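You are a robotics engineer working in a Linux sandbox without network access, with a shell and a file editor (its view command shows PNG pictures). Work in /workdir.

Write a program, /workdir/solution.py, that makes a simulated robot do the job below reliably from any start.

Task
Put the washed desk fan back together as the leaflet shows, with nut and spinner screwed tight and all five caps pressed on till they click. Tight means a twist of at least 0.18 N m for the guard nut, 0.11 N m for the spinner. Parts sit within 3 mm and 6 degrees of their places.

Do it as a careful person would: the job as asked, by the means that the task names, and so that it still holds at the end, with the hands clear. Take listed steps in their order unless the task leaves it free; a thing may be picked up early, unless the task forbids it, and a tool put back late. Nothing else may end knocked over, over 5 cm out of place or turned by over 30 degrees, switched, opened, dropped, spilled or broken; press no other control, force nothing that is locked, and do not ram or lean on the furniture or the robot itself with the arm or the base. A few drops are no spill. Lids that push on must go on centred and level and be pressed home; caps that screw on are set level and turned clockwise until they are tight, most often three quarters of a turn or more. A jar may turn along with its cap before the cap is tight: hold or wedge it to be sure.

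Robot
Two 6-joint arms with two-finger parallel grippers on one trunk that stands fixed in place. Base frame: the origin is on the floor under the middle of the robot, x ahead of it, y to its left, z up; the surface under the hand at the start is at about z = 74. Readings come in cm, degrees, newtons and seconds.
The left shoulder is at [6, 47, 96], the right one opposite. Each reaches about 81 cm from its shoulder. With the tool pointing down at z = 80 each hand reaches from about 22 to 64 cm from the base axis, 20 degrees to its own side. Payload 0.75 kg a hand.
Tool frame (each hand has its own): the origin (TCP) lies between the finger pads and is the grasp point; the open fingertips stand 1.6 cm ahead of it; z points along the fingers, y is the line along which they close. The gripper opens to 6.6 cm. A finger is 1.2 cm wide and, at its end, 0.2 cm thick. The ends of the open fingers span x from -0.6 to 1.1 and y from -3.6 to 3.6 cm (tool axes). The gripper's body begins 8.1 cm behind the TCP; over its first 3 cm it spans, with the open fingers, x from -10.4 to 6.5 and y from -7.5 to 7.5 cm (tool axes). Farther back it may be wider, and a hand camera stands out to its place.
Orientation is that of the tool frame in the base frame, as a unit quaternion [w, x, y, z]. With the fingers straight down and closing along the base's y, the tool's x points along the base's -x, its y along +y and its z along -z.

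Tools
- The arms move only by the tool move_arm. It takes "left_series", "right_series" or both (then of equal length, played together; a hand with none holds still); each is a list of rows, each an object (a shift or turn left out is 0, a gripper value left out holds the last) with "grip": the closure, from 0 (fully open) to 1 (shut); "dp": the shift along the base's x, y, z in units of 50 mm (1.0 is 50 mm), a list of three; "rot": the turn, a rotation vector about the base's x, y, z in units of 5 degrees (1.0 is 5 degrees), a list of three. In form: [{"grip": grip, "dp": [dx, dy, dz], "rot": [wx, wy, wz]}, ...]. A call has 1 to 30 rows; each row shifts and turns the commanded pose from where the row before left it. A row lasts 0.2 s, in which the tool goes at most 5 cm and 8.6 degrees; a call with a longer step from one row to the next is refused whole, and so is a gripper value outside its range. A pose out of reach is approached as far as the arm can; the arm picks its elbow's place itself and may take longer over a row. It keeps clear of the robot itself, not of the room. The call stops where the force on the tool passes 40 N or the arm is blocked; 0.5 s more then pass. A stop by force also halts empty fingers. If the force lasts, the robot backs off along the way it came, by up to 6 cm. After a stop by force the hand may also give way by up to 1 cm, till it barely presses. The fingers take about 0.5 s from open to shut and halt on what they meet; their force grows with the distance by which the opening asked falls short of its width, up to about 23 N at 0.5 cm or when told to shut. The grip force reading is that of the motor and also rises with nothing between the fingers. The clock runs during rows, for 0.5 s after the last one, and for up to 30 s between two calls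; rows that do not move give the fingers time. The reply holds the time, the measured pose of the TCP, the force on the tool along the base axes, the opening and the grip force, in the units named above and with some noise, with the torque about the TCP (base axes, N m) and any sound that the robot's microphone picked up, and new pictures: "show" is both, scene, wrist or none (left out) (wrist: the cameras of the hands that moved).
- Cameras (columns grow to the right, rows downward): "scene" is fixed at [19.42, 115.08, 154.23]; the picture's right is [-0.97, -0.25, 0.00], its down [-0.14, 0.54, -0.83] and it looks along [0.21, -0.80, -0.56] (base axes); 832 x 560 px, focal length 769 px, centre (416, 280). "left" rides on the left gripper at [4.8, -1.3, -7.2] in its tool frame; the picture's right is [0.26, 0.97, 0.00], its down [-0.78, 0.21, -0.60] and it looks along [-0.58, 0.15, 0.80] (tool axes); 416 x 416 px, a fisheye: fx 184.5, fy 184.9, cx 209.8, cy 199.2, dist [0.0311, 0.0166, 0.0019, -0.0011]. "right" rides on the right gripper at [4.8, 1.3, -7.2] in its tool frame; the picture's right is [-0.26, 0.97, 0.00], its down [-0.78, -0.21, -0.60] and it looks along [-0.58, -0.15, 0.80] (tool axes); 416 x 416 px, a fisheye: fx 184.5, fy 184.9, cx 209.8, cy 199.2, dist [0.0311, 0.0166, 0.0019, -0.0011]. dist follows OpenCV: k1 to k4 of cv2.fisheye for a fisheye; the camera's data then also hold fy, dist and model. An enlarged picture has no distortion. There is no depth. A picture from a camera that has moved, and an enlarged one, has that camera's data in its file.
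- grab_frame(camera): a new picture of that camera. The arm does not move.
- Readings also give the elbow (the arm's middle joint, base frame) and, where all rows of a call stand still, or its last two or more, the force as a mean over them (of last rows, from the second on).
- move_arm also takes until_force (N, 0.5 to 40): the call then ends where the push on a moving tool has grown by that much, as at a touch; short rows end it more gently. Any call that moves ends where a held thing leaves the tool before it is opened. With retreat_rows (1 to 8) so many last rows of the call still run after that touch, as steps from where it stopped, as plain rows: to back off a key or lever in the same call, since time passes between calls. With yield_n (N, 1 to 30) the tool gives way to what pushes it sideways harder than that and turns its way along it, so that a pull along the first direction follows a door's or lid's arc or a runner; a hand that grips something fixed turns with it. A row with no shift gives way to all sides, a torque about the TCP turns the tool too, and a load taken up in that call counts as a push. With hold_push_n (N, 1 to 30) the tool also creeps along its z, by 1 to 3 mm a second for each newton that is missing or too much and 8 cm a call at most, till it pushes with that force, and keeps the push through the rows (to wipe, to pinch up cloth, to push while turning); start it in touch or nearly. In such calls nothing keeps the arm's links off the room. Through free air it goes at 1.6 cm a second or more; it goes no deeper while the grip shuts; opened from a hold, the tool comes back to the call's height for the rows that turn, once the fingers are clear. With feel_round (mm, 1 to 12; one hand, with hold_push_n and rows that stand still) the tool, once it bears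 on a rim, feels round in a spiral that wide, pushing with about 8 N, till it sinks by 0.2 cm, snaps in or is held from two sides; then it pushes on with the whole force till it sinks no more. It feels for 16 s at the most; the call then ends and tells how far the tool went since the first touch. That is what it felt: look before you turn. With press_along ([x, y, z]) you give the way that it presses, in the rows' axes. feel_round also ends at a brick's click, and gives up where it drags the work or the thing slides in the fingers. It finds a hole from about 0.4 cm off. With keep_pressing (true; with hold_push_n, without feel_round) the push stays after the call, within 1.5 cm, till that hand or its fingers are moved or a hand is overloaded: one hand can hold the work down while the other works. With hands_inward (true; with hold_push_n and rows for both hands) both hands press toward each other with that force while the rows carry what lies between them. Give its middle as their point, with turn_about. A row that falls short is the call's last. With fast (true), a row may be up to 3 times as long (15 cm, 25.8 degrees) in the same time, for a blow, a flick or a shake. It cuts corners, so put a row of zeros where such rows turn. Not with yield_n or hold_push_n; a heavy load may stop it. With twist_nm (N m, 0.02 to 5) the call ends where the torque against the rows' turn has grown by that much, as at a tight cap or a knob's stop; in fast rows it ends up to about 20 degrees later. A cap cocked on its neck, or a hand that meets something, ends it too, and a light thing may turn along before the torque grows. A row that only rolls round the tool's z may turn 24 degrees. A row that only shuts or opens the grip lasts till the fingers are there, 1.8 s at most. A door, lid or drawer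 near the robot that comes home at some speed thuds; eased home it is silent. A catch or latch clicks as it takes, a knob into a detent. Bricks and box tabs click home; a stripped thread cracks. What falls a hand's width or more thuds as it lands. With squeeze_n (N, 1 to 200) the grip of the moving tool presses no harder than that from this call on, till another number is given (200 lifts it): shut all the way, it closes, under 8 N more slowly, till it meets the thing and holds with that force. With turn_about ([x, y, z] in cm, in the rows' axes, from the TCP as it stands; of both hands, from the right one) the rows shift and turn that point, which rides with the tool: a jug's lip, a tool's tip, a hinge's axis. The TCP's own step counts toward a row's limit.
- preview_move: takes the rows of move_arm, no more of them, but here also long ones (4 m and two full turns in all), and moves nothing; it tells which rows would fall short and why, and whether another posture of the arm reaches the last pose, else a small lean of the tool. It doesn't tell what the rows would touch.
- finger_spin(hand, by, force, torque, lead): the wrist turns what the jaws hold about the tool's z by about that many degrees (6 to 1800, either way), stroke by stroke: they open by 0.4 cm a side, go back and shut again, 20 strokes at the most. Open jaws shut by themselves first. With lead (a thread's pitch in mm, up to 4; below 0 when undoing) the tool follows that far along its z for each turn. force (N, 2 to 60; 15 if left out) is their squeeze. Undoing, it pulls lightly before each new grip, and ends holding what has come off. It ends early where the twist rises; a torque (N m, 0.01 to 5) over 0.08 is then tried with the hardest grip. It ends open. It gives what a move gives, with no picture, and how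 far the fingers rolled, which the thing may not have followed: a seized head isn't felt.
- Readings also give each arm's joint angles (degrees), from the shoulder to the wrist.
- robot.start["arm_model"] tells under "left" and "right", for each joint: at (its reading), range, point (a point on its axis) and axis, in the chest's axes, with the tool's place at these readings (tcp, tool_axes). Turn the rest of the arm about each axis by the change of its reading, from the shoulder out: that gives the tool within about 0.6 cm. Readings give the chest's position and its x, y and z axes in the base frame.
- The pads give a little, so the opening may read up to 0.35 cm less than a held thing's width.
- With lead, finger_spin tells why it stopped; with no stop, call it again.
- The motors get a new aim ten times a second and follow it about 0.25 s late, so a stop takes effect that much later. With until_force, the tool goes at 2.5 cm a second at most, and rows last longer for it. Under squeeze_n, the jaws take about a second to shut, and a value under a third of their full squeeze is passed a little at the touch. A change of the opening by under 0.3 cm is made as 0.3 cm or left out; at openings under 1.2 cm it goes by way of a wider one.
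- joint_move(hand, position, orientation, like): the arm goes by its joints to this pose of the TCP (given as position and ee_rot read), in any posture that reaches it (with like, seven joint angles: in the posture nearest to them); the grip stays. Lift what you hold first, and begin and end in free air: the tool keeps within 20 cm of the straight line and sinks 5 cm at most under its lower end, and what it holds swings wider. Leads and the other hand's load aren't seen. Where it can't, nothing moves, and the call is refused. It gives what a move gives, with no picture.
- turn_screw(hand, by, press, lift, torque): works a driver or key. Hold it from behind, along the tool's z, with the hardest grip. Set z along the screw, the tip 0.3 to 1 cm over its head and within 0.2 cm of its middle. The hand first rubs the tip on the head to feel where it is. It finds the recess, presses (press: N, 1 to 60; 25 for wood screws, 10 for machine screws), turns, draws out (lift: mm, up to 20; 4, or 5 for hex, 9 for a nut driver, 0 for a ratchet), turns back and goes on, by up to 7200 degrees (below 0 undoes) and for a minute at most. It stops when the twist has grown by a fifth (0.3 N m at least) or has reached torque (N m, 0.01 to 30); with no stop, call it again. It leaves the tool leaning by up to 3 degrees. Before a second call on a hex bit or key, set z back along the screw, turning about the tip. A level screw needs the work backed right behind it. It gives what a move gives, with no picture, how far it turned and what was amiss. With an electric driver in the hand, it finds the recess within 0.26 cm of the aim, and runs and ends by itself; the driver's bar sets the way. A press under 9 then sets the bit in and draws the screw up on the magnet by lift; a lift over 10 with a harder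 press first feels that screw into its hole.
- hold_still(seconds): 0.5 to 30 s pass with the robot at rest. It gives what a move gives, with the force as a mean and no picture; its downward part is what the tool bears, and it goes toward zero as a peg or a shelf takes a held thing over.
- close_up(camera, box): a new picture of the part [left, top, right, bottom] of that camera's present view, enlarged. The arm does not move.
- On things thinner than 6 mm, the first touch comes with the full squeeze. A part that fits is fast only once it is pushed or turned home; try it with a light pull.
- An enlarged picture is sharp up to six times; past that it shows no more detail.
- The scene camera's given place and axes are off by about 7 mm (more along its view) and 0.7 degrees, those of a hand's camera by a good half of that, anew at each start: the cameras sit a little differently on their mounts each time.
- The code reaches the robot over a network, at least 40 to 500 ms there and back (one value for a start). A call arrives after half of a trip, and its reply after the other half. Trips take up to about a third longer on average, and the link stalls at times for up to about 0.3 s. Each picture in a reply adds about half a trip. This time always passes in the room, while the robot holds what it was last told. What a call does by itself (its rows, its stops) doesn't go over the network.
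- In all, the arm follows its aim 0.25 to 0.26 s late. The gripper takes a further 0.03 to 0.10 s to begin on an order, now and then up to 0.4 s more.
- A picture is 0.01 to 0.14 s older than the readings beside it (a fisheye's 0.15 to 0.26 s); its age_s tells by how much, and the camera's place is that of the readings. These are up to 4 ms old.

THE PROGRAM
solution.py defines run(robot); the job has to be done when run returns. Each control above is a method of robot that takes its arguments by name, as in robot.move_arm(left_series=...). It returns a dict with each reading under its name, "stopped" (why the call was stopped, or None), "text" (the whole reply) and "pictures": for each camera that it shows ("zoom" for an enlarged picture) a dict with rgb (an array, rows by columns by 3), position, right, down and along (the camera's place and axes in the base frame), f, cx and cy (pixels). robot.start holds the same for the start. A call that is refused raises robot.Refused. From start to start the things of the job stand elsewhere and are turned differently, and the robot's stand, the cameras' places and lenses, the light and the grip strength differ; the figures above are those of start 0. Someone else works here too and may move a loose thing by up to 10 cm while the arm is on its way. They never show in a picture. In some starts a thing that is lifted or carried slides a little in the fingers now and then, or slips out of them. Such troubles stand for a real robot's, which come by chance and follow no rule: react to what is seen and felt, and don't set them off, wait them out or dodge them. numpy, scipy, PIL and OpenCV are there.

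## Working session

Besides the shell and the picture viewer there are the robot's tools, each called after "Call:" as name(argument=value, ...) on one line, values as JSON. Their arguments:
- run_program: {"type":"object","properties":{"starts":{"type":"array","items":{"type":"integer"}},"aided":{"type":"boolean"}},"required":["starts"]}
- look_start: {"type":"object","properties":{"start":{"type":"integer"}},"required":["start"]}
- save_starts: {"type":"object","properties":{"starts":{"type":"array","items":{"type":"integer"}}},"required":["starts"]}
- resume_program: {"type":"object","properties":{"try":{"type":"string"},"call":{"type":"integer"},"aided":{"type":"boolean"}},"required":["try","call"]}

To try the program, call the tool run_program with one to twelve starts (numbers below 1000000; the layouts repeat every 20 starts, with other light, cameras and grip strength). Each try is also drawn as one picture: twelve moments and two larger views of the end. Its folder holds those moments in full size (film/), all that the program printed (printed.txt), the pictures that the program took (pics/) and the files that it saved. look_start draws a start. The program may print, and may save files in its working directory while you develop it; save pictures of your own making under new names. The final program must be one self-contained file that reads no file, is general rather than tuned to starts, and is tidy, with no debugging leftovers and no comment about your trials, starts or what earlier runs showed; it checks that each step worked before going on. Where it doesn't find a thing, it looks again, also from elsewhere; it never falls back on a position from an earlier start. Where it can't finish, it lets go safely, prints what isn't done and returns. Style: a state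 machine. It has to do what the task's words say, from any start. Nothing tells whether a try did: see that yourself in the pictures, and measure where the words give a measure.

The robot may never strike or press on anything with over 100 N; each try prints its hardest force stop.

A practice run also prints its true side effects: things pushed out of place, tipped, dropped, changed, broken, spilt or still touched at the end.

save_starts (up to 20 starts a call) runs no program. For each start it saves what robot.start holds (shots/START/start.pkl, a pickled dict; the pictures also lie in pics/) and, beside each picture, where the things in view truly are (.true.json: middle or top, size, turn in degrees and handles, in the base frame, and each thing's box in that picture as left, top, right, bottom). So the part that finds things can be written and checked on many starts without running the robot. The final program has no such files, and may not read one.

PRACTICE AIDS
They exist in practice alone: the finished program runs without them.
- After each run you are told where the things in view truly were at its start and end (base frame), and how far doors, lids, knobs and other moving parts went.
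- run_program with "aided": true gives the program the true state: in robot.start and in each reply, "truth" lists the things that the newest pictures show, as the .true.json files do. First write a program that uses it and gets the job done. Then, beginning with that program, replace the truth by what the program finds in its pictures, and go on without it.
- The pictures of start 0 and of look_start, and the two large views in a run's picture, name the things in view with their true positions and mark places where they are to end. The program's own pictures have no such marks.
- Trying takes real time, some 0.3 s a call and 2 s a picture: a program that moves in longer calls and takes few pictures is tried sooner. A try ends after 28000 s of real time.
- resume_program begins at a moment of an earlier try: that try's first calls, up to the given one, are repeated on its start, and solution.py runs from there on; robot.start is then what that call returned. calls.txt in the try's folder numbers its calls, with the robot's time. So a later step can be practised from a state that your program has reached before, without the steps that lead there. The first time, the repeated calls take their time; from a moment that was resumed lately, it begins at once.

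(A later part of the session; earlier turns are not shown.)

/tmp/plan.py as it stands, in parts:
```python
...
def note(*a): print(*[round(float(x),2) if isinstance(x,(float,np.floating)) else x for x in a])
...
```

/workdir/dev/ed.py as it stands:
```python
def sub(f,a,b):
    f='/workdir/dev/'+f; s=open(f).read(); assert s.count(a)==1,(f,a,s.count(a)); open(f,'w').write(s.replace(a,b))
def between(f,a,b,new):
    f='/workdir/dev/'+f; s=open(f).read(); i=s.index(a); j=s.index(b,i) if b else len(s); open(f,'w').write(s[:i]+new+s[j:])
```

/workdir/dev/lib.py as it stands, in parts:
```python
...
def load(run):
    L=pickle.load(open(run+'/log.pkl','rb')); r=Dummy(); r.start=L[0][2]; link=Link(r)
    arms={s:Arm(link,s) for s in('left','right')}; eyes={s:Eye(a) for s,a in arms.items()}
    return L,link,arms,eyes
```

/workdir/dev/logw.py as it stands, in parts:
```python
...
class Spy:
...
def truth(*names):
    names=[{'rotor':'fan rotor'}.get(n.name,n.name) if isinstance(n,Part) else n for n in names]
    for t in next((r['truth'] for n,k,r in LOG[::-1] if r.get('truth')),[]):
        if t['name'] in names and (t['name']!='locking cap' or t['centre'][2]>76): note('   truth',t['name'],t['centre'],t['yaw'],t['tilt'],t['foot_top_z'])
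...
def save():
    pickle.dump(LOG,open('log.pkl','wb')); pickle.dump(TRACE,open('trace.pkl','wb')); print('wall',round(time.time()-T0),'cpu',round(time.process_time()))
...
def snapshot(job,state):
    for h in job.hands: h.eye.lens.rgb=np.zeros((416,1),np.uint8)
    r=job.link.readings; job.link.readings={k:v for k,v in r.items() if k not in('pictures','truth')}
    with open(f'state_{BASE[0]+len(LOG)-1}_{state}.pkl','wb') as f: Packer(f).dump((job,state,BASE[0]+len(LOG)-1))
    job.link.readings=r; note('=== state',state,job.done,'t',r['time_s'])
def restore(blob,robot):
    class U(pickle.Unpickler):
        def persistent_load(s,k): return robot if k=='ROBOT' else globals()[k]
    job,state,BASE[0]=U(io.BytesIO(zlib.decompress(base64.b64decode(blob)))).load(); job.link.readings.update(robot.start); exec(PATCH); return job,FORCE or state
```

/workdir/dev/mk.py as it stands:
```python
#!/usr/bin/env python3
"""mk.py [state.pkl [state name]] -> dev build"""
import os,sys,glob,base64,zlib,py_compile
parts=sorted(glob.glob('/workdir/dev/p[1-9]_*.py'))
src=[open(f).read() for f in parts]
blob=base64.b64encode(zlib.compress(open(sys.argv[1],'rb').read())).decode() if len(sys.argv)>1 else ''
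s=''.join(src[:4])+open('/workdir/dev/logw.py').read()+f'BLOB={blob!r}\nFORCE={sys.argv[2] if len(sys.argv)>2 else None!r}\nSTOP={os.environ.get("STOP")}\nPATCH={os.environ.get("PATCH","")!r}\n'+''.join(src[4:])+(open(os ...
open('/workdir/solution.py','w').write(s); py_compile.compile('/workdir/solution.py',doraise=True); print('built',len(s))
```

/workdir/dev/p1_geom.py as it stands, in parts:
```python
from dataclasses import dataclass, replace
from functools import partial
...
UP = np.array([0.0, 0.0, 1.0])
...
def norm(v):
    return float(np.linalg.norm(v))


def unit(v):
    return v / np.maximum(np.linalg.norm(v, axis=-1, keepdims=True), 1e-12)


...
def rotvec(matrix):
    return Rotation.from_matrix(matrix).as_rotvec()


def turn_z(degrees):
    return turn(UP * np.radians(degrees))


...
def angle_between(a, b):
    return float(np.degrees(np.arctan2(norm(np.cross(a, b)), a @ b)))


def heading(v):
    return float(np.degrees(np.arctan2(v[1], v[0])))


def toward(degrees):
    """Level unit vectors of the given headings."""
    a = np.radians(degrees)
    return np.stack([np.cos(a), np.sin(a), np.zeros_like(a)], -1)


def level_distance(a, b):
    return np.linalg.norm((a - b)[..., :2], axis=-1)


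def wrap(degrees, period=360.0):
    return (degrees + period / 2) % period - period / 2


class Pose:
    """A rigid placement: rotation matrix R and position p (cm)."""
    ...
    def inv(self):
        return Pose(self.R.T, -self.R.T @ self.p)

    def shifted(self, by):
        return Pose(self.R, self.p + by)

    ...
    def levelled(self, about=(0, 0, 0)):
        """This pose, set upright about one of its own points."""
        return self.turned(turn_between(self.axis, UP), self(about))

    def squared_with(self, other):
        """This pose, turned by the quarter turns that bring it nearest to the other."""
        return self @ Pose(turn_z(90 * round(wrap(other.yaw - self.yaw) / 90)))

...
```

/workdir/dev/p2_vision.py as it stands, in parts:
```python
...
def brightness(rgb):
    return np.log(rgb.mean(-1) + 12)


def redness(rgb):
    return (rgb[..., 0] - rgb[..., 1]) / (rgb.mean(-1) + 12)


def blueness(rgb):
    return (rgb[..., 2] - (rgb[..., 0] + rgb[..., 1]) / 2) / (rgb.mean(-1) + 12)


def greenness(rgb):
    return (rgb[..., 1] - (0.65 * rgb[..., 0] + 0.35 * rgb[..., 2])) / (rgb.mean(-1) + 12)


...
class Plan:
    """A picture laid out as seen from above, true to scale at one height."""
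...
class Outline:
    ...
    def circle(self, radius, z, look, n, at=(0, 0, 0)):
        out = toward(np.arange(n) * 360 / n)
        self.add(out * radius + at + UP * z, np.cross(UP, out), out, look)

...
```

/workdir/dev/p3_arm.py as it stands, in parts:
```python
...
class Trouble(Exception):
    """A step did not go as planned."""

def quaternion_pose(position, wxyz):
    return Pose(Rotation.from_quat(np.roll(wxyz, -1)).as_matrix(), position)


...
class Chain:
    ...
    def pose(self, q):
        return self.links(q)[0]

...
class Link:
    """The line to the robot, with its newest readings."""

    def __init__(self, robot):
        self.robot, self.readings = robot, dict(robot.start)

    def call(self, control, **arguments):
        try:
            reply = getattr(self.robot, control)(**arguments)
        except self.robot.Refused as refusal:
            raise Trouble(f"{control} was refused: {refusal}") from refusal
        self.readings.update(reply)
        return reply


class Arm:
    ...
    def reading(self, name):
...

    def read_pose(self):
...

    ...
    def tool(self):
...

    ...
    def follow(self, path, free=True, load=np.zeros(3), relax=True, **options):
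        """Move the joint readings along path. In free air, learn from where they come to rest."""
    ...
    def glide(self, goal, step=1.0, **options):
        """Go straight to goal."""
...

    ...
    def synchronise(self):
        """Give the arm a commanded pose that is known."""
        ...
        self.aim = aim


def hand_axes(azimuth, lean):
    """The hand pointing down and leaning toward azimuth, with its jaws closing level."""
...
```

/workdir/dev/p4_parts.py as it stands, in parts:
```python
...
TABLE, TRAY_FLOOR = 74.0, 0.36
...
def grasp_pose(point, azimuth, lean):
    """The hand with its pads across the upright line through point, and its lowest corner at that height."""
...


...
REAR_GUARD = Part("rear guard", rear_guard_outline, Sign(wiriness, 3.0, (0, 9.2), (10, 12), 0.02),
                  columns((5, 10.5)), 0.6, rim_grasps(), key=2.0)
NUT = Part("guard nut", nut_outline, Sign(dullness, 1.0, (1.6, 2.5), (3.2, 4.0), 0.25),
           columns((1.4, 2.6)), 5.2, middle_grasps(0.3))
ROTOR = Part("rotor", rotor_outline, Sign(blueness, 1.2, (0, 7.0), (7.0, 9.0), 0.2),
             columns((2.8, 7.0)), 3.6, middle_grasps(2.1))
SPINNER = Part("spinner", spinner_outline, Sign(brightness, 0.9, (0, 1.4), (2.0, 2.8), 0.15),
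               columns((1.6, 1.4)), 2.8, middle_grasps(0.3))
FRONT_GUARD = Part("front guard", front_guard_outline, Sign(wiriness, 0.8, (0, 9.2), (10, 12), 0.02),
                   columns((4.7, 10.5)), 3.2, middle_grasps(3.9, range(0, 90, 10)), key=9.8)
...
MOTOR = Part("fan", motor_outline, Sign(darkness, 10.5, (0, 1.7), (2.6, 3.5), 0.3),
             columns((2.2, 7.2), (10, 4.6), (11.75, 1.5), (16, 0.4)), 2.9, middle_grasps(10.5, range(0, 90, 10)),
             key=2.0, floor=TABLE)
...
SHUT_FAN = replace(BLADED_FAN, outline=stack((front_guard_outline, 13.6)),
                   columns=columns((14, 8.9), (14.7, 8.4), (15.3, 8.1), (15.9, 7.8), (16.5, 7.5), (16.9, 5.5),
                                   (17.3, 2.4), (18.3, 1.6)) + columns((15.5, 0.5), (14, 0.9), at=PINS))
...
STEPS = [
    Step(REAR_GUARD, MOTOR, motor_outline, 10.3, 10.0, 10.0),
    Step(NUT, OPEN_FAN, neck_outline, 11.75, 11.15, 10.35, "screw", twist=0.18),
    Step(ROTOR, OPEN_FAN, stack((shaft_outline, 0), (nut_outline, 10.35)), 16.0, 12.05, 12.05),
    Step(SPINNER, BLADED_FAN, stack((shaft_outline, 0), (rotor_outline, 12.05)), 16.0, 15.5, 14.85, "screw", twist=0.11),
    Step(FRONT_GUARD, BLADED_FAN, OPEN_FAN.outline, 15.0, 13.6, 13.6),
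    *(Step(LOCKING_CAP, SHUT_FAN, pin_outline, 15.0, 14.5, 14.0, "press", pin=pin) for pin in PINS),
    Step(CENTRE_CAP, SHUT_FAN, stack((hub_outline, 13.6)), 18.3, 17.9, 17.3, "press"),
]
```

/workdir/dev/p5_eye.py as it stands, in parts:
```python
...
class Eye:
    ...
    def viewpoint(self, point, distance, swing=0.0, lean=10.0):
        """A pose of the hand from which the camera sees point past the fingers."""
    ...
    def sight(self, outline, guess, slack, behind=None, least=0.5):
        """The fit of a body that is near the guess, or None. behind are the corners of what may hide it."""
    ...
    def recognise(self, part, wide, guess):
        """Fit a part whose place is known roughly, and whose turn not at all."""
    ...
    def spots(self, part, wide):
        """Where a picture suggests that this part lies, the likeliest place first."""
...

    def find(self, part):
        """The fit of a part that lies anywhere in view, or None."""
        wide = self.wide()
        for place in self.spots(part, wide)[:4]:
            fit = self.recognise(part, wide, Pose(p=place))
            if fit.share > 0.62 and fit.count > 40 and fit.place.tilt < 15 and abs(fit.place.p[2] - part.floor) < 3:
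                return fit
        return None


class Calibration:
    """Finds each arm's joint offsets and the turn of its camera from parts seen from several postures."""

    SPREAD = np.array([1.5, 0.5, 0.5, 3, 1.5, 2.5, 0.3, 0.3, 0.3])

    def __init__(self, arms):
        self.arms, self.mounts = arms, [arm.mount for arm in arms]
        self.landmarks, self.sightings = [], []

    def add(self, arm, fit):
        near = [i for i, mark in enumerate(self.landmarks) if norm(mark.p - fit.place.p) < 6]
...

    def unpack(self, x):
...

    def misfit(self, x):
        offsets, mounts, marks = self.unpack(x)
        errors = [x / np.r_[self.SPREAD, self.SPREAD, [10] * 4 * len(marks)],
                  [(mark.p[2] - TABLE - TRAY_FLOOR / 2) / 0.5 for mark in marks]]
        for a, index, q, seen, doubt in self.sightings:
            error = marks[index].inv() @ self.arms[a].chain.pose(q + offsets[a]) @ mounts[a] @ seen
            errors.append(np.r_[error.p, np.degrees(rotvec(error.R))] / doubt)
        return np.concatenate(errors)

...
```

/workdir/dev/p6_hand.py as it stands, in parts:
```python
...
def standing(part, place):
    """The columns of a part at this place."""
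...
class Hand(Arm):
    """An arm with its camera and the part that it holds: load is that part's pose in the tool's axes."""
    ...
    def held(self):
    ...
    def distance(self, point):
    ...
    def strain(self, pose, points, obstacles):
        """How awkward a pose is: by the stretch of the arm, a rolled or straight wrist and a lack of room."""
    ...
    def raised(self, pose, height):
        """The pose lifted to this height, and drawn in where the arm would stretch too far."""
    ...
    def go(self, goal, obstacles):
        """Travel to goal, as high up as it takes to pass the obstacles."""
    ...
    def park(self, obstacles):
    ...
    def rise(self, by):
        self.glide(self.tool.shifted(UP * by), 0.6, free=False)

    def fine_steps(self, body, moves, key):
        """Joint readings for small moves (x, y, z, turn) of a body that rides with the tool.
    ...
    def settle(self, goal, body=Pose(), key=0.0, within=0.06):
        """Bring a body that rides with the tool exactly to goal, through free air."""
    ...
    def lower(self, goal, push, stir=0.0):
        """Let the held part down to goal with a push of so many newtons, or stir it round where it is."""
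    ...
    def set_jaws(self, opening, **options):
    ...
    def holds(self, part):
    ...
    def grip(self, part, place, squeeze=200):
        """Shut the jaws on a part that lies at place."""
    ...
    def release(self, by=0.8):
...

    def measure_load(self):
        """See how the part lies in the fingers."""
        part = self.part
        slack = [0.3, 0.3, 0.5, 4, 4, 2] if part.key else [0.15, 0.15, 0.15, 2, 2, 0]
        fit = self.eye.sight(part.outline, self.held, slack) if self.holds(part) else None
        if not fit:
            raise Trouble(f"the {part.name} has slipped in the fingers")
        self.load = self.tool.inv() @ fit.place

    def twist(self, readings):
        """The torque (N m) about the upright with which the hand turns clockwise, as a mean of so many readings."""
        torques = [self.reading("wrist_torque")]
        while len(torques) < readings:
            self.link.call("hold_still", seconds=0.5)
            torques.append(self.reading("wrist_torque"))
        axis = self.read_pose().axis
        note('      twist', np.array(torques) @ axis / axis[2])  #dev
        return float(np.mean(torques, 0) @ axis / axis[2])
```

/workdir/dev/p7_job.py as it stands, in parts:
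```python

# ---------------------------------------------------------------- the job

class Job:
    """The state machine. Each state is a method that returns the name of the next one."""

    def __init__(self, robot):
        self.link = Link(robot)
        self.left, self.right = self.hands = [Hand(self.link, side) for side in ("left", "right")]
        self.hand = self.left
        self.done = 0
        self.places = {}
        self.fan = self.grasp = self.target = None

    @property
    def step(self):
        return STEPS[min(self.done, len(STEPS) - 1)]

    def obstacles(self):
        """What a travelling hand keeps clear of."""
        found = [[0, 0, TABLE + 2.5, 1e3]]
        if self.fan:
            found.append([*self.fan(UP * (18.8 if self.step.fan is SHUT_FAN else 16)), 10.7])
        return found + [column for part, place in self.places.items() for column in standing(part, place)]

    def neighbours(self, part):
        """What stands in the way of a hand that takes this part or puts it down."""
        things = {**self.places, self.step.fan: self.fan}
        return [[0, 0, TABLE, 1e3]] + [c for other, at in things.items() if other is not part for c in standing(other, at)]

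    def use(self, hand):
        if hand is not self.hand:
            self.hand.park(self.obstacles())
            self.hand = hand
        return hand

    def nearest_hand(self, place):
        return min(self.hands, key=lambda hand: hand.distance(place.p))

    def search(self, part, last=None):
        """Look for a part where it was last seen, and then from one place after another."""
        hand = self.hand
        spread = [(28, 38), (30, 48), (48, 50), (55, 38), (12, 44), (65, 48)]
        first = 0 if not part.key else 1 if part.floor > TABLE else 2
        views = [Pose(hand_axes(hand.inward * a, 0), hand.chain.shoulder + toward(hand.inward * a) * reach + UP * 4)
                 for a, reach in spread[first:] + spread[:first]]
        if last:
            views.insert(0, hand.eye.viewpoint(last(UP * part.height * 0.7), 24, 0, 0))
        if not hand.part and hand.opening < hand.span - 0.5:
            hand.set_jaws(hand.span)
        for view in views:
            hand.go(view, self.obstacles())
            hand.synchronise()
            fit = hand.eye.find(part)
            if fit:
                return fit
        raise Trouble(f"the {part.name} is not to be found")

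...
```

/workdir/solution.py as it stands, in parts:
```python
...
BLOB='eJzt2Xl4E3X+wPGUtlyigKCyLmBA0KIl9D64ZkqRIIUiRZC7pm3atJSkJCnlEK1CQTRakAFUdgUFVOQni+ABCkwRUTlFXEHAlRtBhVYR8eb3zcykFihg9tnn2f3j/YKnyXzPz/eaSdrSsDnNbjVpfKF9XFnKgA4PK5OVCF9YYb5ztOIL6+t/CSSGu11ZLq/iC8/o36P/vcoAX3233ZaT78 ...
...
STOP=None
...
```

```bash
cd /workdir/dev; mkdir -p old2; cp p*.py old2/; cat > /tmp/e.py <<'E'
import sys; sys.path.insert(0,'/workdir/dev')
from ed import *
sub('p1_geom.py','from dataclasses import','from collections import defaultdict\nfrom contextlib import suppress\nfrom dataclasses import')
sub('p3_arm.py','''    """The line to the robot, with its newest readings."""

    def __init__(self, robot):
        self.robot, self.readings = robot, dict(robot.start)
''','''    """The line to the robot, with its newest readings and whether a click was heard."""

    def __init__(self, robot):
        self.robot, self.readings, self.clicked = robot, dict(robot.start), False
''')
sub('p3_arm.py','''        self.readings.update(reply)
''','''        self.readings.update(reply)
        self.clicked |= any(sound in str(reply.get("heard")) for sound in ("click", "snap"))
''')
between('p5_eye.py','    def find(self, part):','\n\nclass Calibration','''    def find(self, kinds, last=None):
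        """The fit of a thing of one of these kinds that lies where it was seen last or anywhere in view, or None."""
        wide = self.wide()
        for part in kinds:
            for place in ([last.p] if last else []) + list(self.spots(part, wide)[:6]):
                fit = self.recognise(part, wide, Pose(p=place))
                if fit.share > 0.62 and fit.count > 40 and fit.place.tilt < 15 and abs(fit.place.p[2] - part.floor) < 3:
                    return fit
        return None
''')
between('p5_eye.py','    def misfit(self, x):',None,'''    def errors(self, x):
        """How far each sighting lies off its landmark, in units of its doubt."""
        offsets, mounts, marks = self.unpack(x)
        errors = []
        for a, index, q, seen, doubt in self.sightings:
            error = marks[index].inv() @ self.arms[a].chain.pose(q + offsets[a]) @ mounts[a] @ seen
            errors.append(np.r_[error.p, np.degrees(rotvec(error.R))] / doubt)
        return errors

    def misfit(self, x):
        heights = np.array([mark.p[2] for mark in self.landmarks]) + x[20::4] - TABLE - TRAY_FLOOR / 2
        return np.concatenate([x / np.r_[self.SPREAD, self.SPREAD, [10] * (len(x) - 18)], heights / 0.5, *self.errors(x)])

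    def solve(self):
        """Correct the arms. Returns where the newest sighting lies, and how many of that arm's sightings agree."""
        x = np.zeros(18 + 4 * len(self.landmarks))
        for loss in ("soft_l1", "cauchy"):
            x = least_squares(self.misfit, x, loss=loss, f_scale=2.0, max_nfev=25).x
        for arm, offset, mount in zip(self.arms, *self.unpack(x)[:2]):
            arm.offset, arm.mount = offset, mount
        note('calib', x[:9], x[9:18], 'res', np.linalg.norm(self.errors(x), axis=1).round(1))  #dev
        a, _, q, seen, _ = self.sightings[-1]
        arm = self.arms[a]
        agreeing = sum(sighting[0] == a and norm(error) < 6 for sighting, error in zip(self.sightings, self.errors(x)))
        return (arm.chain.pose(q + arm.offset) @ arm.mount @ seen).levelled(), agreeing
''')
sub('p6_hand.py','''        self.glide(self.tool.shifted(UP * by), 0.6, free=False)
''','''        self.glide(self.raised(self.tool, self.tool.p[2] + by), 0.6, free=False)
''')
between('p6_hand.py','    def measure_load(self):',None,'''    def measure_load(self):
        """See how the part lies in the fingers. Returns whether it is still there."""
        part = self.part
        slack = [0.3, 0.3, 0.5, 4, 4, 2] if part.key else [0.15, 0.15, 0.15, 2, 2, 0]
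        fit = self.holds(part) and self.eye.sight(part.outline, self.held, slack)
        if fit:
            self.load = self.tool.inv() @ fit.place
        return bool(fit)

    @property
    def twist(self):
        """The torque (N m) about the upright with which the hand turns clockwise."""
        axis = self.read_pose().axis
        return float(self.reading("wrist_torque") @ axis / axis[2])


class Gauge:
    """Tells when a twist has surely passed a mark, from readings at a few places of each stroke.

    What is read at the same place while the thread runs freely is the friction of the joints.
    """

    def __init__(self, mark):
        self.mark, self.excess = mark, 0.0
        self.idle = defaultdict(partial(list, [0.0, 0.0]))

    def passed(self, place, twist):
        self.excess = max(self.excess + twist - np.median(self.idle[place]) - self.mark, 0)
        note('      twist', place, twist, np.median(self.idle[place]), self.excess)  #dev
        if not self.excess:
            self.idle[place].append(twist)
        return self.excess > 0.2
''')
open('/workdir/dev/p7_job.py','w').write('''

# ---------------------------------------------------------------- the job

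class Job:
    """The state machine. Each state is a method that returns the name of the next one.

    fan is the pose of the fan, and places holds those of loose parts. Of the part in work, origin is where
    it lay, target is its place in the fan's axes but for the height, and height is where it was seen last.
    """

    TRIES = 7

    def __init__(self, robot):
        self.link = Link(robot)
        self.left, self.right = self.hands = [Hand(self.link, side) for side in ("left", "right")]
        self.hand = self.left
        self.done = self.troubles = 0
        self.places = {}
        self.fan, self.fan_in_reach = None, False
        self.grasp = self.origin = self.target = self.height = self.gauge = None

    @property
    def step(self):
        return STEPS[min(self.done, len(STEPS) - 1)]

    def over(self, height):
        """The pose of the part at this height over its place on the fan."""
        return (self.fan @ self.target).shifted(UP * height)

    def obstacles(self):
        """What a travelling hand keeps clear of."""
        found = [[0, 0, TABLE + 2.5, 1e3]]
        if self.fan:
            shut = self.step.fan is SHUT_FAN or (self.step.part is FRONT_GUARD and not self.hand.part)
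            found.append([*self.fan(UP * (18.8 if shut else 16)), 10.7])
        return found + [column for part, place in self.places.items() for column in standing(part, place)]

    def neighbours(self, part):
        """What stands in the way of a hand that takes this part or puts it down."""
        things = {**self.places, self.step.fan: self.fan}
        return [[0, 0, TABLE, 1e3]] + [c for other, at in things.items() if other is not part for c in standing(other, at)]

    def use(self, hand):
        """Get the other hand out of the way of this one."""
        if hand is not self.hand:
            self.hand.park(self.obstacles())
            self.hand = hand
        return hand

    def by_distance(self, place):
        return sorted(self.hands, key=lambda hand: hand.distance(place.p))

    # -- looking

    def search(self, kinds, last=None):
        """Look for a thing where it was seen last, and then from one place after another."""
        hand, part = self.hand, kinds[0]
        spread = [(28, 38), (30, 48), (48, 50), (55, 38), (12, 44), (65, 48)]
        first = 0 if not part.key else 1 if part.floor > TABLE else 2
        views = [Pose(hand_axes(hand.inward * a, 0), hand.chain.shoulder + toward(hand.inward * a) * reach + UP * 4)
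                 for a, reach in spread[first:] + spread[:first]]
        if last:
            views.insert(0, hand.eye.viewpoint(last(UP * part.height * 0.7), 24, 0, 0))
        if hand.opening < hand.span - 0.5:
            hand.set_jaws(hand.span)
        for view in views:
            hand.go(view, self.obstacles())
            hand.synchronise()
            fit = hand.eye.find(kinds, last if view is views[0] else None)
            if fit:
                return fit
        raise Trouble(f"the {part.name} is not to be found")

    def locate_fan(self):
        """Find the fan anew, with or without the part in work."""
        kinds = list(dict.fromkeys(step.fan for step in STEPS[self.done:self.done + 2]))
        self.fan = self.search(kinds, self.fan).upright.squared_with(self.fan)
        truth('fan motor')  #dev

    def watch_fan(self, slack=(0.3, 0.3, 0.1, 0.3, 0.3, 2), behind=None):
        fit = self.hand.eye.sight(self.step.fan.outline, self.fan, slack, behind)
        if not fit:
            raise Trouble("the fan is not where it was")
        self.fan = fit.upright

    def watch_part(self, slack=(0.15, 0.15, 0.12, 1, 1)):
        """The fit of the part on the fan, or None."""
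        part = self.step.part
        fit = self.hand.eye.sight(part.outline, self.over(self.height), [*slack, 2 if part.key else 0], least=0.45)
        if fit:
            self.height = fit.upright.p[2] - self.fan.p[2]
        return fit

    def fitted_place(self):
        fit = self.watch_part()
        if not fit:
            raise Trouble(f"the {self.step.part.name} is not on the fan")
        return fit.upright

    def sits(self, place, height):
        """Whether the part at this pose is square on its place, and no higher up than this."""
        off = self.over(height).inv() @ place
        turned = self.step.part.key and abs(wrap(off.yaw, 90)) > 5
        return off.p[2] < 0 and norm(off.p[:2]) < 0.6 and off.tilt < 5 and not turned

    def hold_is_good(self):
        return self.hand.measure_load() and (self.grasp @ self.hand.load).tilt < 12

    def check_hold(self):
        if not self.hold_is_good():
            raise Trouble(f"the {self.step.part.name} has slipped in the fingers")

    # -- states: getting ready

    def survey(self):
        """Calibrate each arm on a guard and on the motor."""
        for hand in self.hands:
            hand.synchronise()
        calibration = Calibration(self.hands)
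        for hand, guard in ((self.right, FRONT_GUARD), (self.left, REAR_GUARD)):
            self.use(hand)
            for part, views in ((guard, ((35, 25), (-35, 20), (0, -5))), (MOTOR, ((-30, 15), (0, 35), (30, 20)))):
                fit = self.search([part], self.places.get(part))
                self.places[part] = fit.upright
                calibration.add(hand, fit)
                for swing, lean in views:
                    middle = self.places[part](UP * part.height / 2)
                    hand.go(hand.eye.viewpoint(middle, 23, swing, lean), self.obstacles())
                    fit = hand.eye.find([part], self.places[part])
                    if fit:
                        self.places[part] = fit.upright
                        calibration.add(hand, fit)
                self.places[part], agreeing = calibration.solve()
            if agreeing < 4:
                raise Trouble(f"the views of the {hand.side} hand do not agree")
        self.fan = self.places.pop(MOTOR)
        truth('fan motor', 'rear guard', 'front guard')  #dev
        return "bring_fan"

    def working_place(self):
        """A free spot on the table, with a free way to it, where both hands reach the fan with ease."""
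        hand, fan = self.hand, self.fan.p
        hand.go(hand.eye.viewpoint(fan - [10, 0, 0], 30, 0, -5), self.obstacles())
        plan = Plan(hand.eye.wide(), hand.camera, TABLE)
        rgb = cv2.GaussianBlur(plan.rgb, (0, 0), 1.0)
        away = level_distance(plan.PLACES, fan)
        table = np.median(rgb[plan.seen & (abs(away - 8.5) < 1)], 0)
        taken = ((greenness(rgb) > greenness(table) + 0.12) | (redness(rgb) > redness(table) + 0.18)
                 | (blueness(rgb) > blueness(table) + 0.3) | (brightness(rgb) < brightness(table) - 1.0) | ~plan.seen)
        room = ndimage.distance_transform_edt(~taken | (away < 8.5)) * plan.CELL
        cells, here = np.indices(room.shape), np.reshape(np.unravel_index(away.argmin(), away.shape), (2, 1, 1))
        on_the_way = np.min([ndimage.map_coordinates(room, here + share * (cells - here), order=0)
                             for share in np.linspace(0.1, 0.9, 9)], 0)
        reach = np.maximum(self.left.distance(plan.PLACES), self.right.distance(plan.PLACES) + 6)
        cost = np.maximum(reach, 58) + 0.1 * away - 0.2 * np.minimum(room, 11)
        cost[(room < 8.1) | (on_the_way < 7.6) | (away > 25)] = np.inf
        best = np.unravel_index(cost.argmin(), cost.shape)
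        im = plan.rgb.astype(np.uint8); im[taken] //= 2; cv2.circle(im, (int(best[1]), int(best[0])), 29, (255, 0, 0)); cv2.imwrite('place.png', im[::-1, ::-1, ::-1])  #dev
        return plan.PLACES[best] + UP * fan[2]

    def bring_fan(self):
        """Slide the motor by its neck to the working place."""
        hand = self.use(self.by_distance(self.fan)[0])
        spot = self.working_place()
        goal = Pose(turn_z(self.right.outward(spot)), spot)
        grasp, self.fan, goal = hand.plan(MOTOR, [self.fan, goal], self.neighbours(MOTOR))
        hand.go((self.fan @ grasp).shifted(UP * 4), self.obstacles())
        self.watch_fan()
        hand.settle(self.fan @ grasp, within=0.1)
        hand.grip(MOTOR, self.fan)
        goal.p[2] = self.fan.p[2]
        hand.glide(goal @ hand.load.inv(), 0.3, free=False, load=3 * UP + 2 * unit(goal.p - self.fan.p))
        note('carry', hand.held.p, goal.p, hand.reading('force'), hand.opening); truth('fan motor')  #dev
        hand.glide(goal @ hand.load.inv(), 0.3, free=False)
        self.fan = hand.held.levelled(UP * 11)
        hand.release(6)
        hand.rise(4)
        self.watch_fan([0.4, 0.4, 0.1, 0.5, 0.5, 6])
        truth('fan motor')  #dev
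        if level_distance(self.fan.p, spot) > 2:
            raise Trouble("the fan did not come along")
        self.fan_in_reach = True
        return "find"

    # -- states: putting a part on

    def find(self):
        """Find the part with the hand on its side, or else with the other one."""
        part = self.step.part
        last = self.places.get(part)
        hands = self.by_distance(last) if last else self.hands if part in (NUT, ROTOR) else self.hands[::-1]
        for hand in hands:
            self.use(hand)
            with suppress(NotFound):
                self.places[part] = self.search([part], last).upright
                return "take"
        raise NotFound(part)

    def take(self):
        """Pick the part up with a grasp that also suits its place on the fan."""
        hand, step, part = self.hand, self.step, self.step.part
        seat = self.fan @ Pose(p=step.pin + UP * step.seat)
        self.grasp, place, seat = hand.plan(part, [self.places[part], seat], self.neighbours(part))
        self.target, self.height = self.fan.inv() @ seat.shifted(-UP * step.seat), step.rest
        self.gauge, self.link.clicked = Gauge(step.twist), False
        hand.set_jaws(part.width + 1.5)
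        hand.go((place @ self.grasp).shifted(UP * 3.5), self.obstacles())
        slack = [0.3, 0.3, 0.2, 0.5, 0.5, 2] if part.key else [0.15, 0.15, 0.15, 0.2, 0.2, 0]
        fit = hand.eye.sight(part.outline, place, slack)
        if not fit:
            raise Trouble(f"the {part.name} is not where it was")
        hand.settle(fit.upright @ self.grasp, within=0.08)
        hand.grip(part, fit.upright)
        if self.places.pop(part).p[2] < TABLE + 3:
            self.origin = fit.upright
        hand.rise(3)
        self.check_hold()
        return "carry"

    def carry(self):
        """Bring the part over the fan, and see exactly where it has to go. A part that hides that waits aside."""
        hand, step, part = self.hand, self.step, self.step.part
        hover = self.over(max(step.entry + 2, 17.3)) @ hand.load.inv()
        ahead = heading(hover.R[:, 1]) - 90
        aside = {REAR_GUARD: 11.5 * toward(ahead - 80), ROTOR: 11.5 * toward(ahead - 80 * hand.inward)}
        hand.go(hover.shifted(aside.get(part, 0)), self.obstacles())
        self.check_hold()
        behind = None if part.key else hand.held(part.hull)
        self.watch_fan(behind=behind)
        slack = [0.1, 0.1, 0.03, 0.1, 0.1, 1 if part.key else 0]
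        fit = hand.eye.sight(step.guide, self.fan @ Pose(p=step.pin), slack, behind, least=0.4)
        if not fit:
            raise Trouble(f"the place of the {part.name} is not to be seen")
        self.fan = fit.upright @ Pose(p=step.pin).inv()
        truth('fan motor')  #dev
        if part in aside:
            hand.glide(self.over(17) @ hand.load.inv())
        return "insert"

    def insert(self):
        """Let the part down onto its guide, stirring it if it catches, and let go."""
        hand, step, part = self.hand, self.step, self.step.part
        hand.glide(self.over(step.entry + (1.9 if part is REAR_GUARD else 1.0)) @ hand.load.inv(), 0.6)
        self.check_hold()
        hand.settle(self.over(step.entry + 0.3), hand.load, part.key)
        self.check_hold(); truth(part, 'fan motor')  #dev
        inside = self.over(max(step.entry - 0.5, step.rest))
        for stir in (0, 0.12, 0.22):
            if stir:
                hand.lower(inside, 4, stir)
            hand.lower(inside, 2)
            self.check_hold()
            truth(part, 'fan motor')  #dev
            if hand.held.p[2] < inside.p[2] + 0.17:
                break
        else:
            raise Trouble(f"the {part.name} does not go on")
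        if hand.held.p[2] > self.over(step.rest + 0.3).p[2]:
            hand.glide(self.over(step.rest + 0.2) @ hand.load.inv(), 0.3, free=False)
            hand.lower(self.over(step.rest), 2)
            hand.measure_load(); truth(part, 'fan motor')  #dev
        hand.release(1.4)
        hand.rise(2.5)
        return step.fastening or "check"

    # -- states: fastening

    def reach_to_turn(self):
        """Bring the hand over the part. Returns the grasp, and the azimuths between which it turns with ease."""
        hand, step, part = self.hand, self.step, self.step.part
        outward, points, obstacles = hand.outward(self.fan.p), hand.points(part.width + 0.6), self.neighbours(part)

        def worth(option):
            grasp, half = option
            poses = (Pose(turn_z(outward + swing), self.over(step.seat).p) @ grasp for swing in (-half, -45, 0, 45, half))
            return half / 10 - max(hand.strain(pose, points, obstacles) for pose in poses)

        grasp, half = max(((grasp, half) for grasp in part.grasps[:8] for half in range(45, 86, 10)), key=worth)
        note('screw', hand.side, hand.distance(self.fan.p), angle_between(grasp.axis, -UP), half, worth((grasp, half)))  #dev
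        hand.set_jaws(part.width + 1.4)
        hand.go(Pose(turn_z(outward + half), self.over(self.height + 2.5).p) @ grasp, self.obstacles())
        return grasp, outward + half, outward - half

    def stroke(self, grasp, start, stops):
        """Grip the part at the azimuth start and turn it clockwise, with a pause at each of the stops."""
        hand, step = self.hand, self.step
        if abs(wrap(hand.azimuth - start)) > 5:
            hand.swing(self.over(self.height), grasp, start, 8.4)
        place = self.follow_part()
        goal = Pose(turn_z(start), place.p) @ grasp
        if norm(goal.p - hand.tool.p) > 0.2:
            hand.settle(goal, within=0.1)
        hand.grip(step.part, place)
        push = 3 if self.height > step.rest - 0.3 or step.part is NUT else 0
        for azimuth in stops:
            hand.swing(place, grasp, azimuth, 6, free=False, load=-push * UP)
            yield hand.twist

    def follow_part(self):
        """The place of the part on the fan's axis. The fan may have crept along with it."""
        place = self.fitted_place()
        self.fan = Pose(self.fan.R, place.p - UP * self.height)
        return place

    def screw(self):
        """Turn the part clockwise, stroke by stroke, till it is down and tight."""
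        step, nearest = self.step, self.by_distance(self.fan)[0]
        if nearest is not self.hand:
            self.use(nearest)
            self.locate_fan()
        grasp, start, end = self.reach_to_turn()
        for _ in range(45):
            twists = enumerate(self.stroke(grasp, start, [(start + end) / 2, end]))
            tight = any(self.gauge.passed(stop, twist) for stop, twist in twists)
            note('stroke', _, self.height, self.hand.held.p - self.over(self.height).p); truth(step.part, 'fan motor')  #dev
            self.hand.release(1.6)
            if tight:
                self.hand.rise(2.5)
                self.follow_part()
                return "check"
            if _ % 8 == 7: snapshot(self, 'screw')  #dev
        raise Trouble(f"the {step.part.name} does not get tight")

    def align(self):
        """Turn the fan on by its tight nut, till no pin points away from the right hand."""
        for _ in range(3):
            self.locate_fan()
            angle = (self.fan.yaw - self.right.outward(self.fan.p) - 4) % 90
            note('align', angle)  #dev
            if not 12 < angle < 82:
                break
            grasp, start, end = self.reach_to_turn()
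            middle = (start + end) / 2
            list(self.stroke(grasp, start, [max(start - angle, end)]))
            self.hand.release(1.6)
            self.hand.rise(2.5)
        return "proceed"

    def press(self):
        """Press the cap ever harder with the tips of the shut fingers, till it clicks."""
        hand, step, part = self.hand, self.step, self.step.part
        top = self.fitted_place()(UP * part.height)
        tips = grasp_pose(top, hand.azimuth, angle_between(hand.tool.axis, -UP))
        tips = tips.shifted(top - tips([0.82, 0, 1.6]))
        hand.set_jaws(0)
        hand.settle(tips.shifted(UP * 0.2), within=0.1)
        way = -UP - 0.015 * self.fan.R @ step.pin
        for force in range(4, 29, 4):
            miss = hand.miss(tips, Pose()) * [1, 1, force == 4, 0]
            hand.check(hand.follow(hand.fine_steps(Pose(), [miss] * 3, 0), free=False, load=force * way, relax=False))
            note('press', force, hand.tool.p - tips.p, hand.reading('force'), hand.opening); truth(step.part, 'fan motor')  #dev
            if self.link.clicked and force >= 8:
                break
        hand.follow([hand.q], free=False)
        hand.rise(1.5)
        hand.set_jaws(part.width + 1.5)
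        if not self.link.clicked:
            raise Trouble(f"the {part.name} does not click")
        return "check"

    def check(self):
        """See that the part sits on its seat."""
        step = self.step
        self.height = step.seat
        fit = self.watch_part()
        if fit: note('check', step.part.name, fit.upright.p - self.over(step.seat).p, fit.place.tilt); truth(step.part, 'fan motor')  #dev
        if not (fit and self.sits(fit.place, step.seat + 0.2)):
            raise Trouble(f"the {step.part.name} does not sit in its place")
        if step.part is SPINNER:
            self.locate_fan()
        return "align" if step.part is NUT else "proceed"

    def proceed(self):
        self.done, self.troubles, self.target = self.done + 1, 0, None
        return "find" if self.done < len(STEPS) else "finish"

    def finish(self):
        self.hand.park(self.obstacles())
        print("The fan is together.")
        return "done"

    # -- states: after trouble

    def after(self, trouble):
        print(f"Trouble: {trouble}.")
        truth('fan motor', self.step.part)  #dev
        self.troubles += 1
        return "recover" if self.troubles < self.TRIES else "give_up"

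    def recover(self):
        """Get the hand clear. It keeps hold of a part only where that would fall."""
        hand, part = self.hand, self.hand.part
        if part is MOTOR:
            self.fan = hand.held.levelled(UP * 11)
        elif part and not hand.holds(part):
            self.places[part] = Pose(p=[*hand.held.p[:2], part.floor])
        if part in (None, MOTOR) or not hand.holds(part) or self.sits(hand.held, self.step.entry - 0.2):
            hand.release(1.2)
        hand.rise(3)
        hand.synchronise()
        if hand.part:
            return "carry" if self.troubles % 2 and self.hold_is_good() else "put_back"
        return "survey" if not self.fan else "inspect" if self.done < len(STEPS) else "finish"

    def put_back(self):
        """Lay the part down where it was taken from, to take it anew."""
        hand, part = self.hand, self.hand.part
        goal = self.origin @ self.grasp
        goal = goal.shifted(UP * (self.origin.p[2] + 0.15 - (goal @ hand.load)(part.hull)[:, 2].min()))
        hand.go(goal.shifted(UP * 2), self.obstacles())
        hand.glide(goal, 0.3, free=False)
        hand.release(1.4)
        hand.rise(3)
        self.places[part], self.target = self.origin, None
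        return "inspect"

    def inspect(self):
        """See where the fan is and whether the part is on it, and go on from there."""
        hand, step = self.hand, self.step
        self.locate_fan()
        if not self.fan_in_reach:
            return "bring_fan"
        fit = self.target and self.watch_part([0.3, 0.3, 0.4, 3, 3])
        if not fit or fit.share < 0.6:
            return "find"
        self.places[step.part] = fit.upright
        if not self.sits(fit.place, step.rest + 0.2):
            return "take"
        del self.places[step.part]
        if step.fastening == "press":
            grasp, place = hand.plan(step.part, [fit.upright], self.neighbours(step.part))
            hand.go((place @ grasp).shifted(UP * 2.5), self.obstacles())
        return step.fastening or "check"

    def give_up(self):
        """Let go safely, get clear and tell what is left."""
        if self.hand.part:
            with suppress(Trouble):
                self.recover()
        if self.hand.part:
            with suppress(Trouble):
                self.put_back()
        with suppress(Trouble):
            self.hand.release(1.2)
            self.hand.park(self.obstacles())
        print("Not done:", ", ".join(step.part.name for step in STEPS[self.done:]) or "getting the hand clear")
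        return "done"


def run(robot):
    job, state = restore(BLOB, Spy(robot)) if BLOB else (Job(Spy(robot)), "survey")
    try:
        while state != "done":
            snapshot(job, state)
            if STOP and (job.done, state) == STOP: break
            try:
                state = getattr(job, state)()
            except Trouble as trouble:
                state = job.after(trouble)
    except Exception:
        traceback.print_exc()
    save()
''')
sub('p7_job.py','''        raise Trouble(f"the {part.name} is not to be found")''','''        raise NotFound(part)''')
sub('p7_job.py','''            middle = (start + end) / 2
''','')
sub('p3_arm.py','''def quaternion_pose''','''class NotFound(Trouble):
    def __init__(self, part):
        super().__init__(f"the {part.name} is not to be found")


def quaternion_pose''')
sub('p4_parts.py','16.0, 15.5, 14.85','16.0, 15.65, 14.85')
sub('p4_parts.py','15.0, 14.5, 14.0','15.0, 14.15, 14.0')
sub('p4_parts.py','18.3, 17.9, 17.3','18.3, 17.5, 17.3')
E
python3 /tmp/e.py; ./mk.py ../runs/019_start25/state_604_find.pkl
```

```text
built 86875
```

```bash
cd /workdir/dev; PATCH="job.troubles=0;job.fan_in_reach=True;job.link.clicked=False" ./mk.py ../runs/019_start25/state_604_find.pkl
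```

```text
built 86934
```

Call:
resume_program(try="018_start25", call=604, aided=true)

```text
start 25: the program ran to its end; ended at 1462 s after 211 calls; force stops 0; side effects: none; picture: runs/021_start25/film.png
truly, at the start (base frame, cm): fan motor middle [47.7, 0.9, 82.0], turned -96.0 degrees; rear guard middle [57.9, 23.2, 76.9], turned -90.0 degrees; fan rotor middle [41.0, 29.1, 75.8], turned -90.0 degrees; front guard middle [56.1, -25.1, 76.7], turned -89.0 degrees; guard nut middle [42.9, 16.8, 75.1], turned -90.0 degrees; spinner middle [42.1, -18.8, 75.2], turned -89.0 degrees; centre cap middle [35.6, -19.9, 75.1], turned -89.0 degrees; locking cap middle [42.2, -26.8, 75.1], turned -89.0 degrees; locking cap middle [42.2, -32.8, 75.1], turned -89.0 degrees; locking cap middle [36.2, -26.9, 75.1], turned -89.0 degrees; locking cap middle [36.2, -32.9, 75.1], turned -89.0 degrees; guard tray middle [48.7, -27.2, 74.7], turned -89.0 degrees; rotor tray middle [50.4, 25.7, 74.7], turned -90.0 degrees
truly, at the end (base frame, cm): fan motor middle [35.7, -0.5, 82.0], turned 147.0 degrees; rear guard middle [35.7, -0.4, 86.5], turned 147.0 degrees; fan rotor middle [35.3, -1.1, 87.5], turned -131.0 degrees; front guard middle [35.7, -0.5, 89.9], turned -33.0 degrees; guard nut middle [35.7, -0.5, 85.0], turned 143.0 degrees; spinner middle [35.7, -0.5, 89.7], turned -74.0 degrees; centre cap middle [35.7, -0.5, 92.0], turned -17.0 degrees; locking cap middle [33.6, 9.2, 88.9], turned 50.0 degrees; locking cap middle [26.1, -2.5, 88.8], turned -59.0 degrees; locking cap middle [37.7, -10.0, 88.8], turned -56.0 degrees; locking cap middle [45.2, 1.6, 88.8], turned 13.0 degrees; guard tray middle [48.7, -27.2, 74.7], turned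 -89.0 degrees; rotor tray middle [50.4, 25.7, 74.7], turned -90.0 degrees; polish tin middle [40.0, -75.0, 75.6], turned -90.0 degrees; steel wool box middle [49.0, -74.0, 76.0], turned -93.0 degrees; orange cloth middle [71.3, -57.0, 76.6], its own corners [[78.7, -60.7, 74.3], [70.4, -52.2, 74.3], [61.6, -51.5, 74.3], [71.2, -69.4, 74.3]], 28% lying open
 [35.69 -0.45 73.87] d [ 0.03 -0.01 -0.03] tilt 0.08 yaw 57.08
[791]      fit outline 0.64 1168 [35.68 -0.45 73.87] d [ 0.03 -0.01 -0.03] tilt 0.1 yaw 57.08
[791]      fit outline 0.65 1168 [35.68 -0.46 73.86] d [-0. -0. -0.] tilt 0.11 yaw 57.08
[792]      fit outline 0.81 115 [35.7  -0.47 73.89] d [-0.01 -0.02  0.02] tilt 0.02 yaw 57.08
[792]    truth fan motor [35.7, -0.5, 82.0] 147.0 0 [74.0, 90.0]
[792] === state insert 9 t 1424.1
[794]      fit centre_cap 0.81 166 [35.69 -0.55 93.05] d [-0.    0.    0.01] tilt 0.16 yaw 57.58
[795]       settle [ 0.03 -0.05  0.12 -0.01] 0.16
[796]       settle [-0.09  0.04 -0.08  0.17] 0.32
[797]       settle [ 0.02 -0.03 -0.06  0.2 ] 0.06
[798]      fit centre_cap 0.84 166 [35.73 -0.5  92.42] d [ 0.01  0.   -0.01] tilt 0.08 yaw 57.77
[798]    truth fan motor [35.7, -0.5, 82.0] 147.0 0 [74.0, 90.0]
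[798]    truth centre cap [35.7, -0.5, 93.2] -17.0 0 [92.5, 93.9]
[799]       lower 0.0 [ 0.01 -0.08 -0.25  0.28] [-4.1, -5.5, -2.6]
[800]      fit centre_cap 0.84 166 [35.71 -0.55 91.46] d [-0.01 -0.01  0.02] tilt 1.11 yaw 57.85
[800]    truth fan motor [35.7, -0.5, 82.0] 147.0 0 [74.0, 90.0]
[800]    truth centre cap [35.7, -0.5, 92.2] -17.0 1 [91.5, 93.0]
[802] === state press 9 t 1439.0
[803]      fit centre_cap 0.84 199 [35.72 -0.51 91.3 ] d [ 0.01 -0.04 -0.09] tilt 0.21 yaw 57.58
[805]       settle [0.14 0.05 0.03 0.04] 0.11
[806]       settle [ 0.1  -0.04 -0.1   0.03] 0.11
[807]       settle [-0.07  0.   -0.12  0.02] 0.52
[808] press 4 [-0.08 -0.04  0.01] [3.1, 5.5, 3.4] 0.0
[808]    truth fan motor [35.7, -0.5, 82.0] 147.0 0 [74.0, 90.0]
[808]    truth centre cap [35.7, -0.5, 92.1] -17.0 0 [91.4, 92.8]
[809] press 8 [-0.07 -0.05 -0.02] [2.0, 1.8, 6.2] 0.0
[809]    truth fan motor [35.7, -0.5, 82.0] 147.0 0 [74.0, 90.0]
[809]    truth centre cap [35.7, -0.5, 92.1] -17.0 0 [91.4, 92.8]
[810]    ! move_arm None ['heard: snap']
[810] press 12 [-0.07 -0.06 -0.13] [-1.9, -2.3, 6.9] 0.0
[810]    truth fan motor [35.7, -0.5, 82.0] 147.0 0 [74.0, 90.0]
[810]    truth centre cap [35.7, -0.5, 92.0] -17.0 0 [91.3, 92.7]
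[813] === state check 9 t 1455.2
[814]      fit centre_cap 0.85 199 [35.73 -0.51 91.18] d [ 0.02 -0.04 -0.01] tilt 0.18 yaw 57.58
[814] check centre cap [ 0.03 -0.04 -0.01] 0.18
[814]    truth fan motor [35.7, -0.5, 82.0] 147.0 0 [74.0, 90.0]
[814]    truth centre cap [35.7, -0.5, 92.0] -17.0 0 [91.3, 92.7]
[814] === state proceed 9 t 1455.2
[814] === state finish 10 t 1455.2
The fan is together.
wall 444 cpu 19
```

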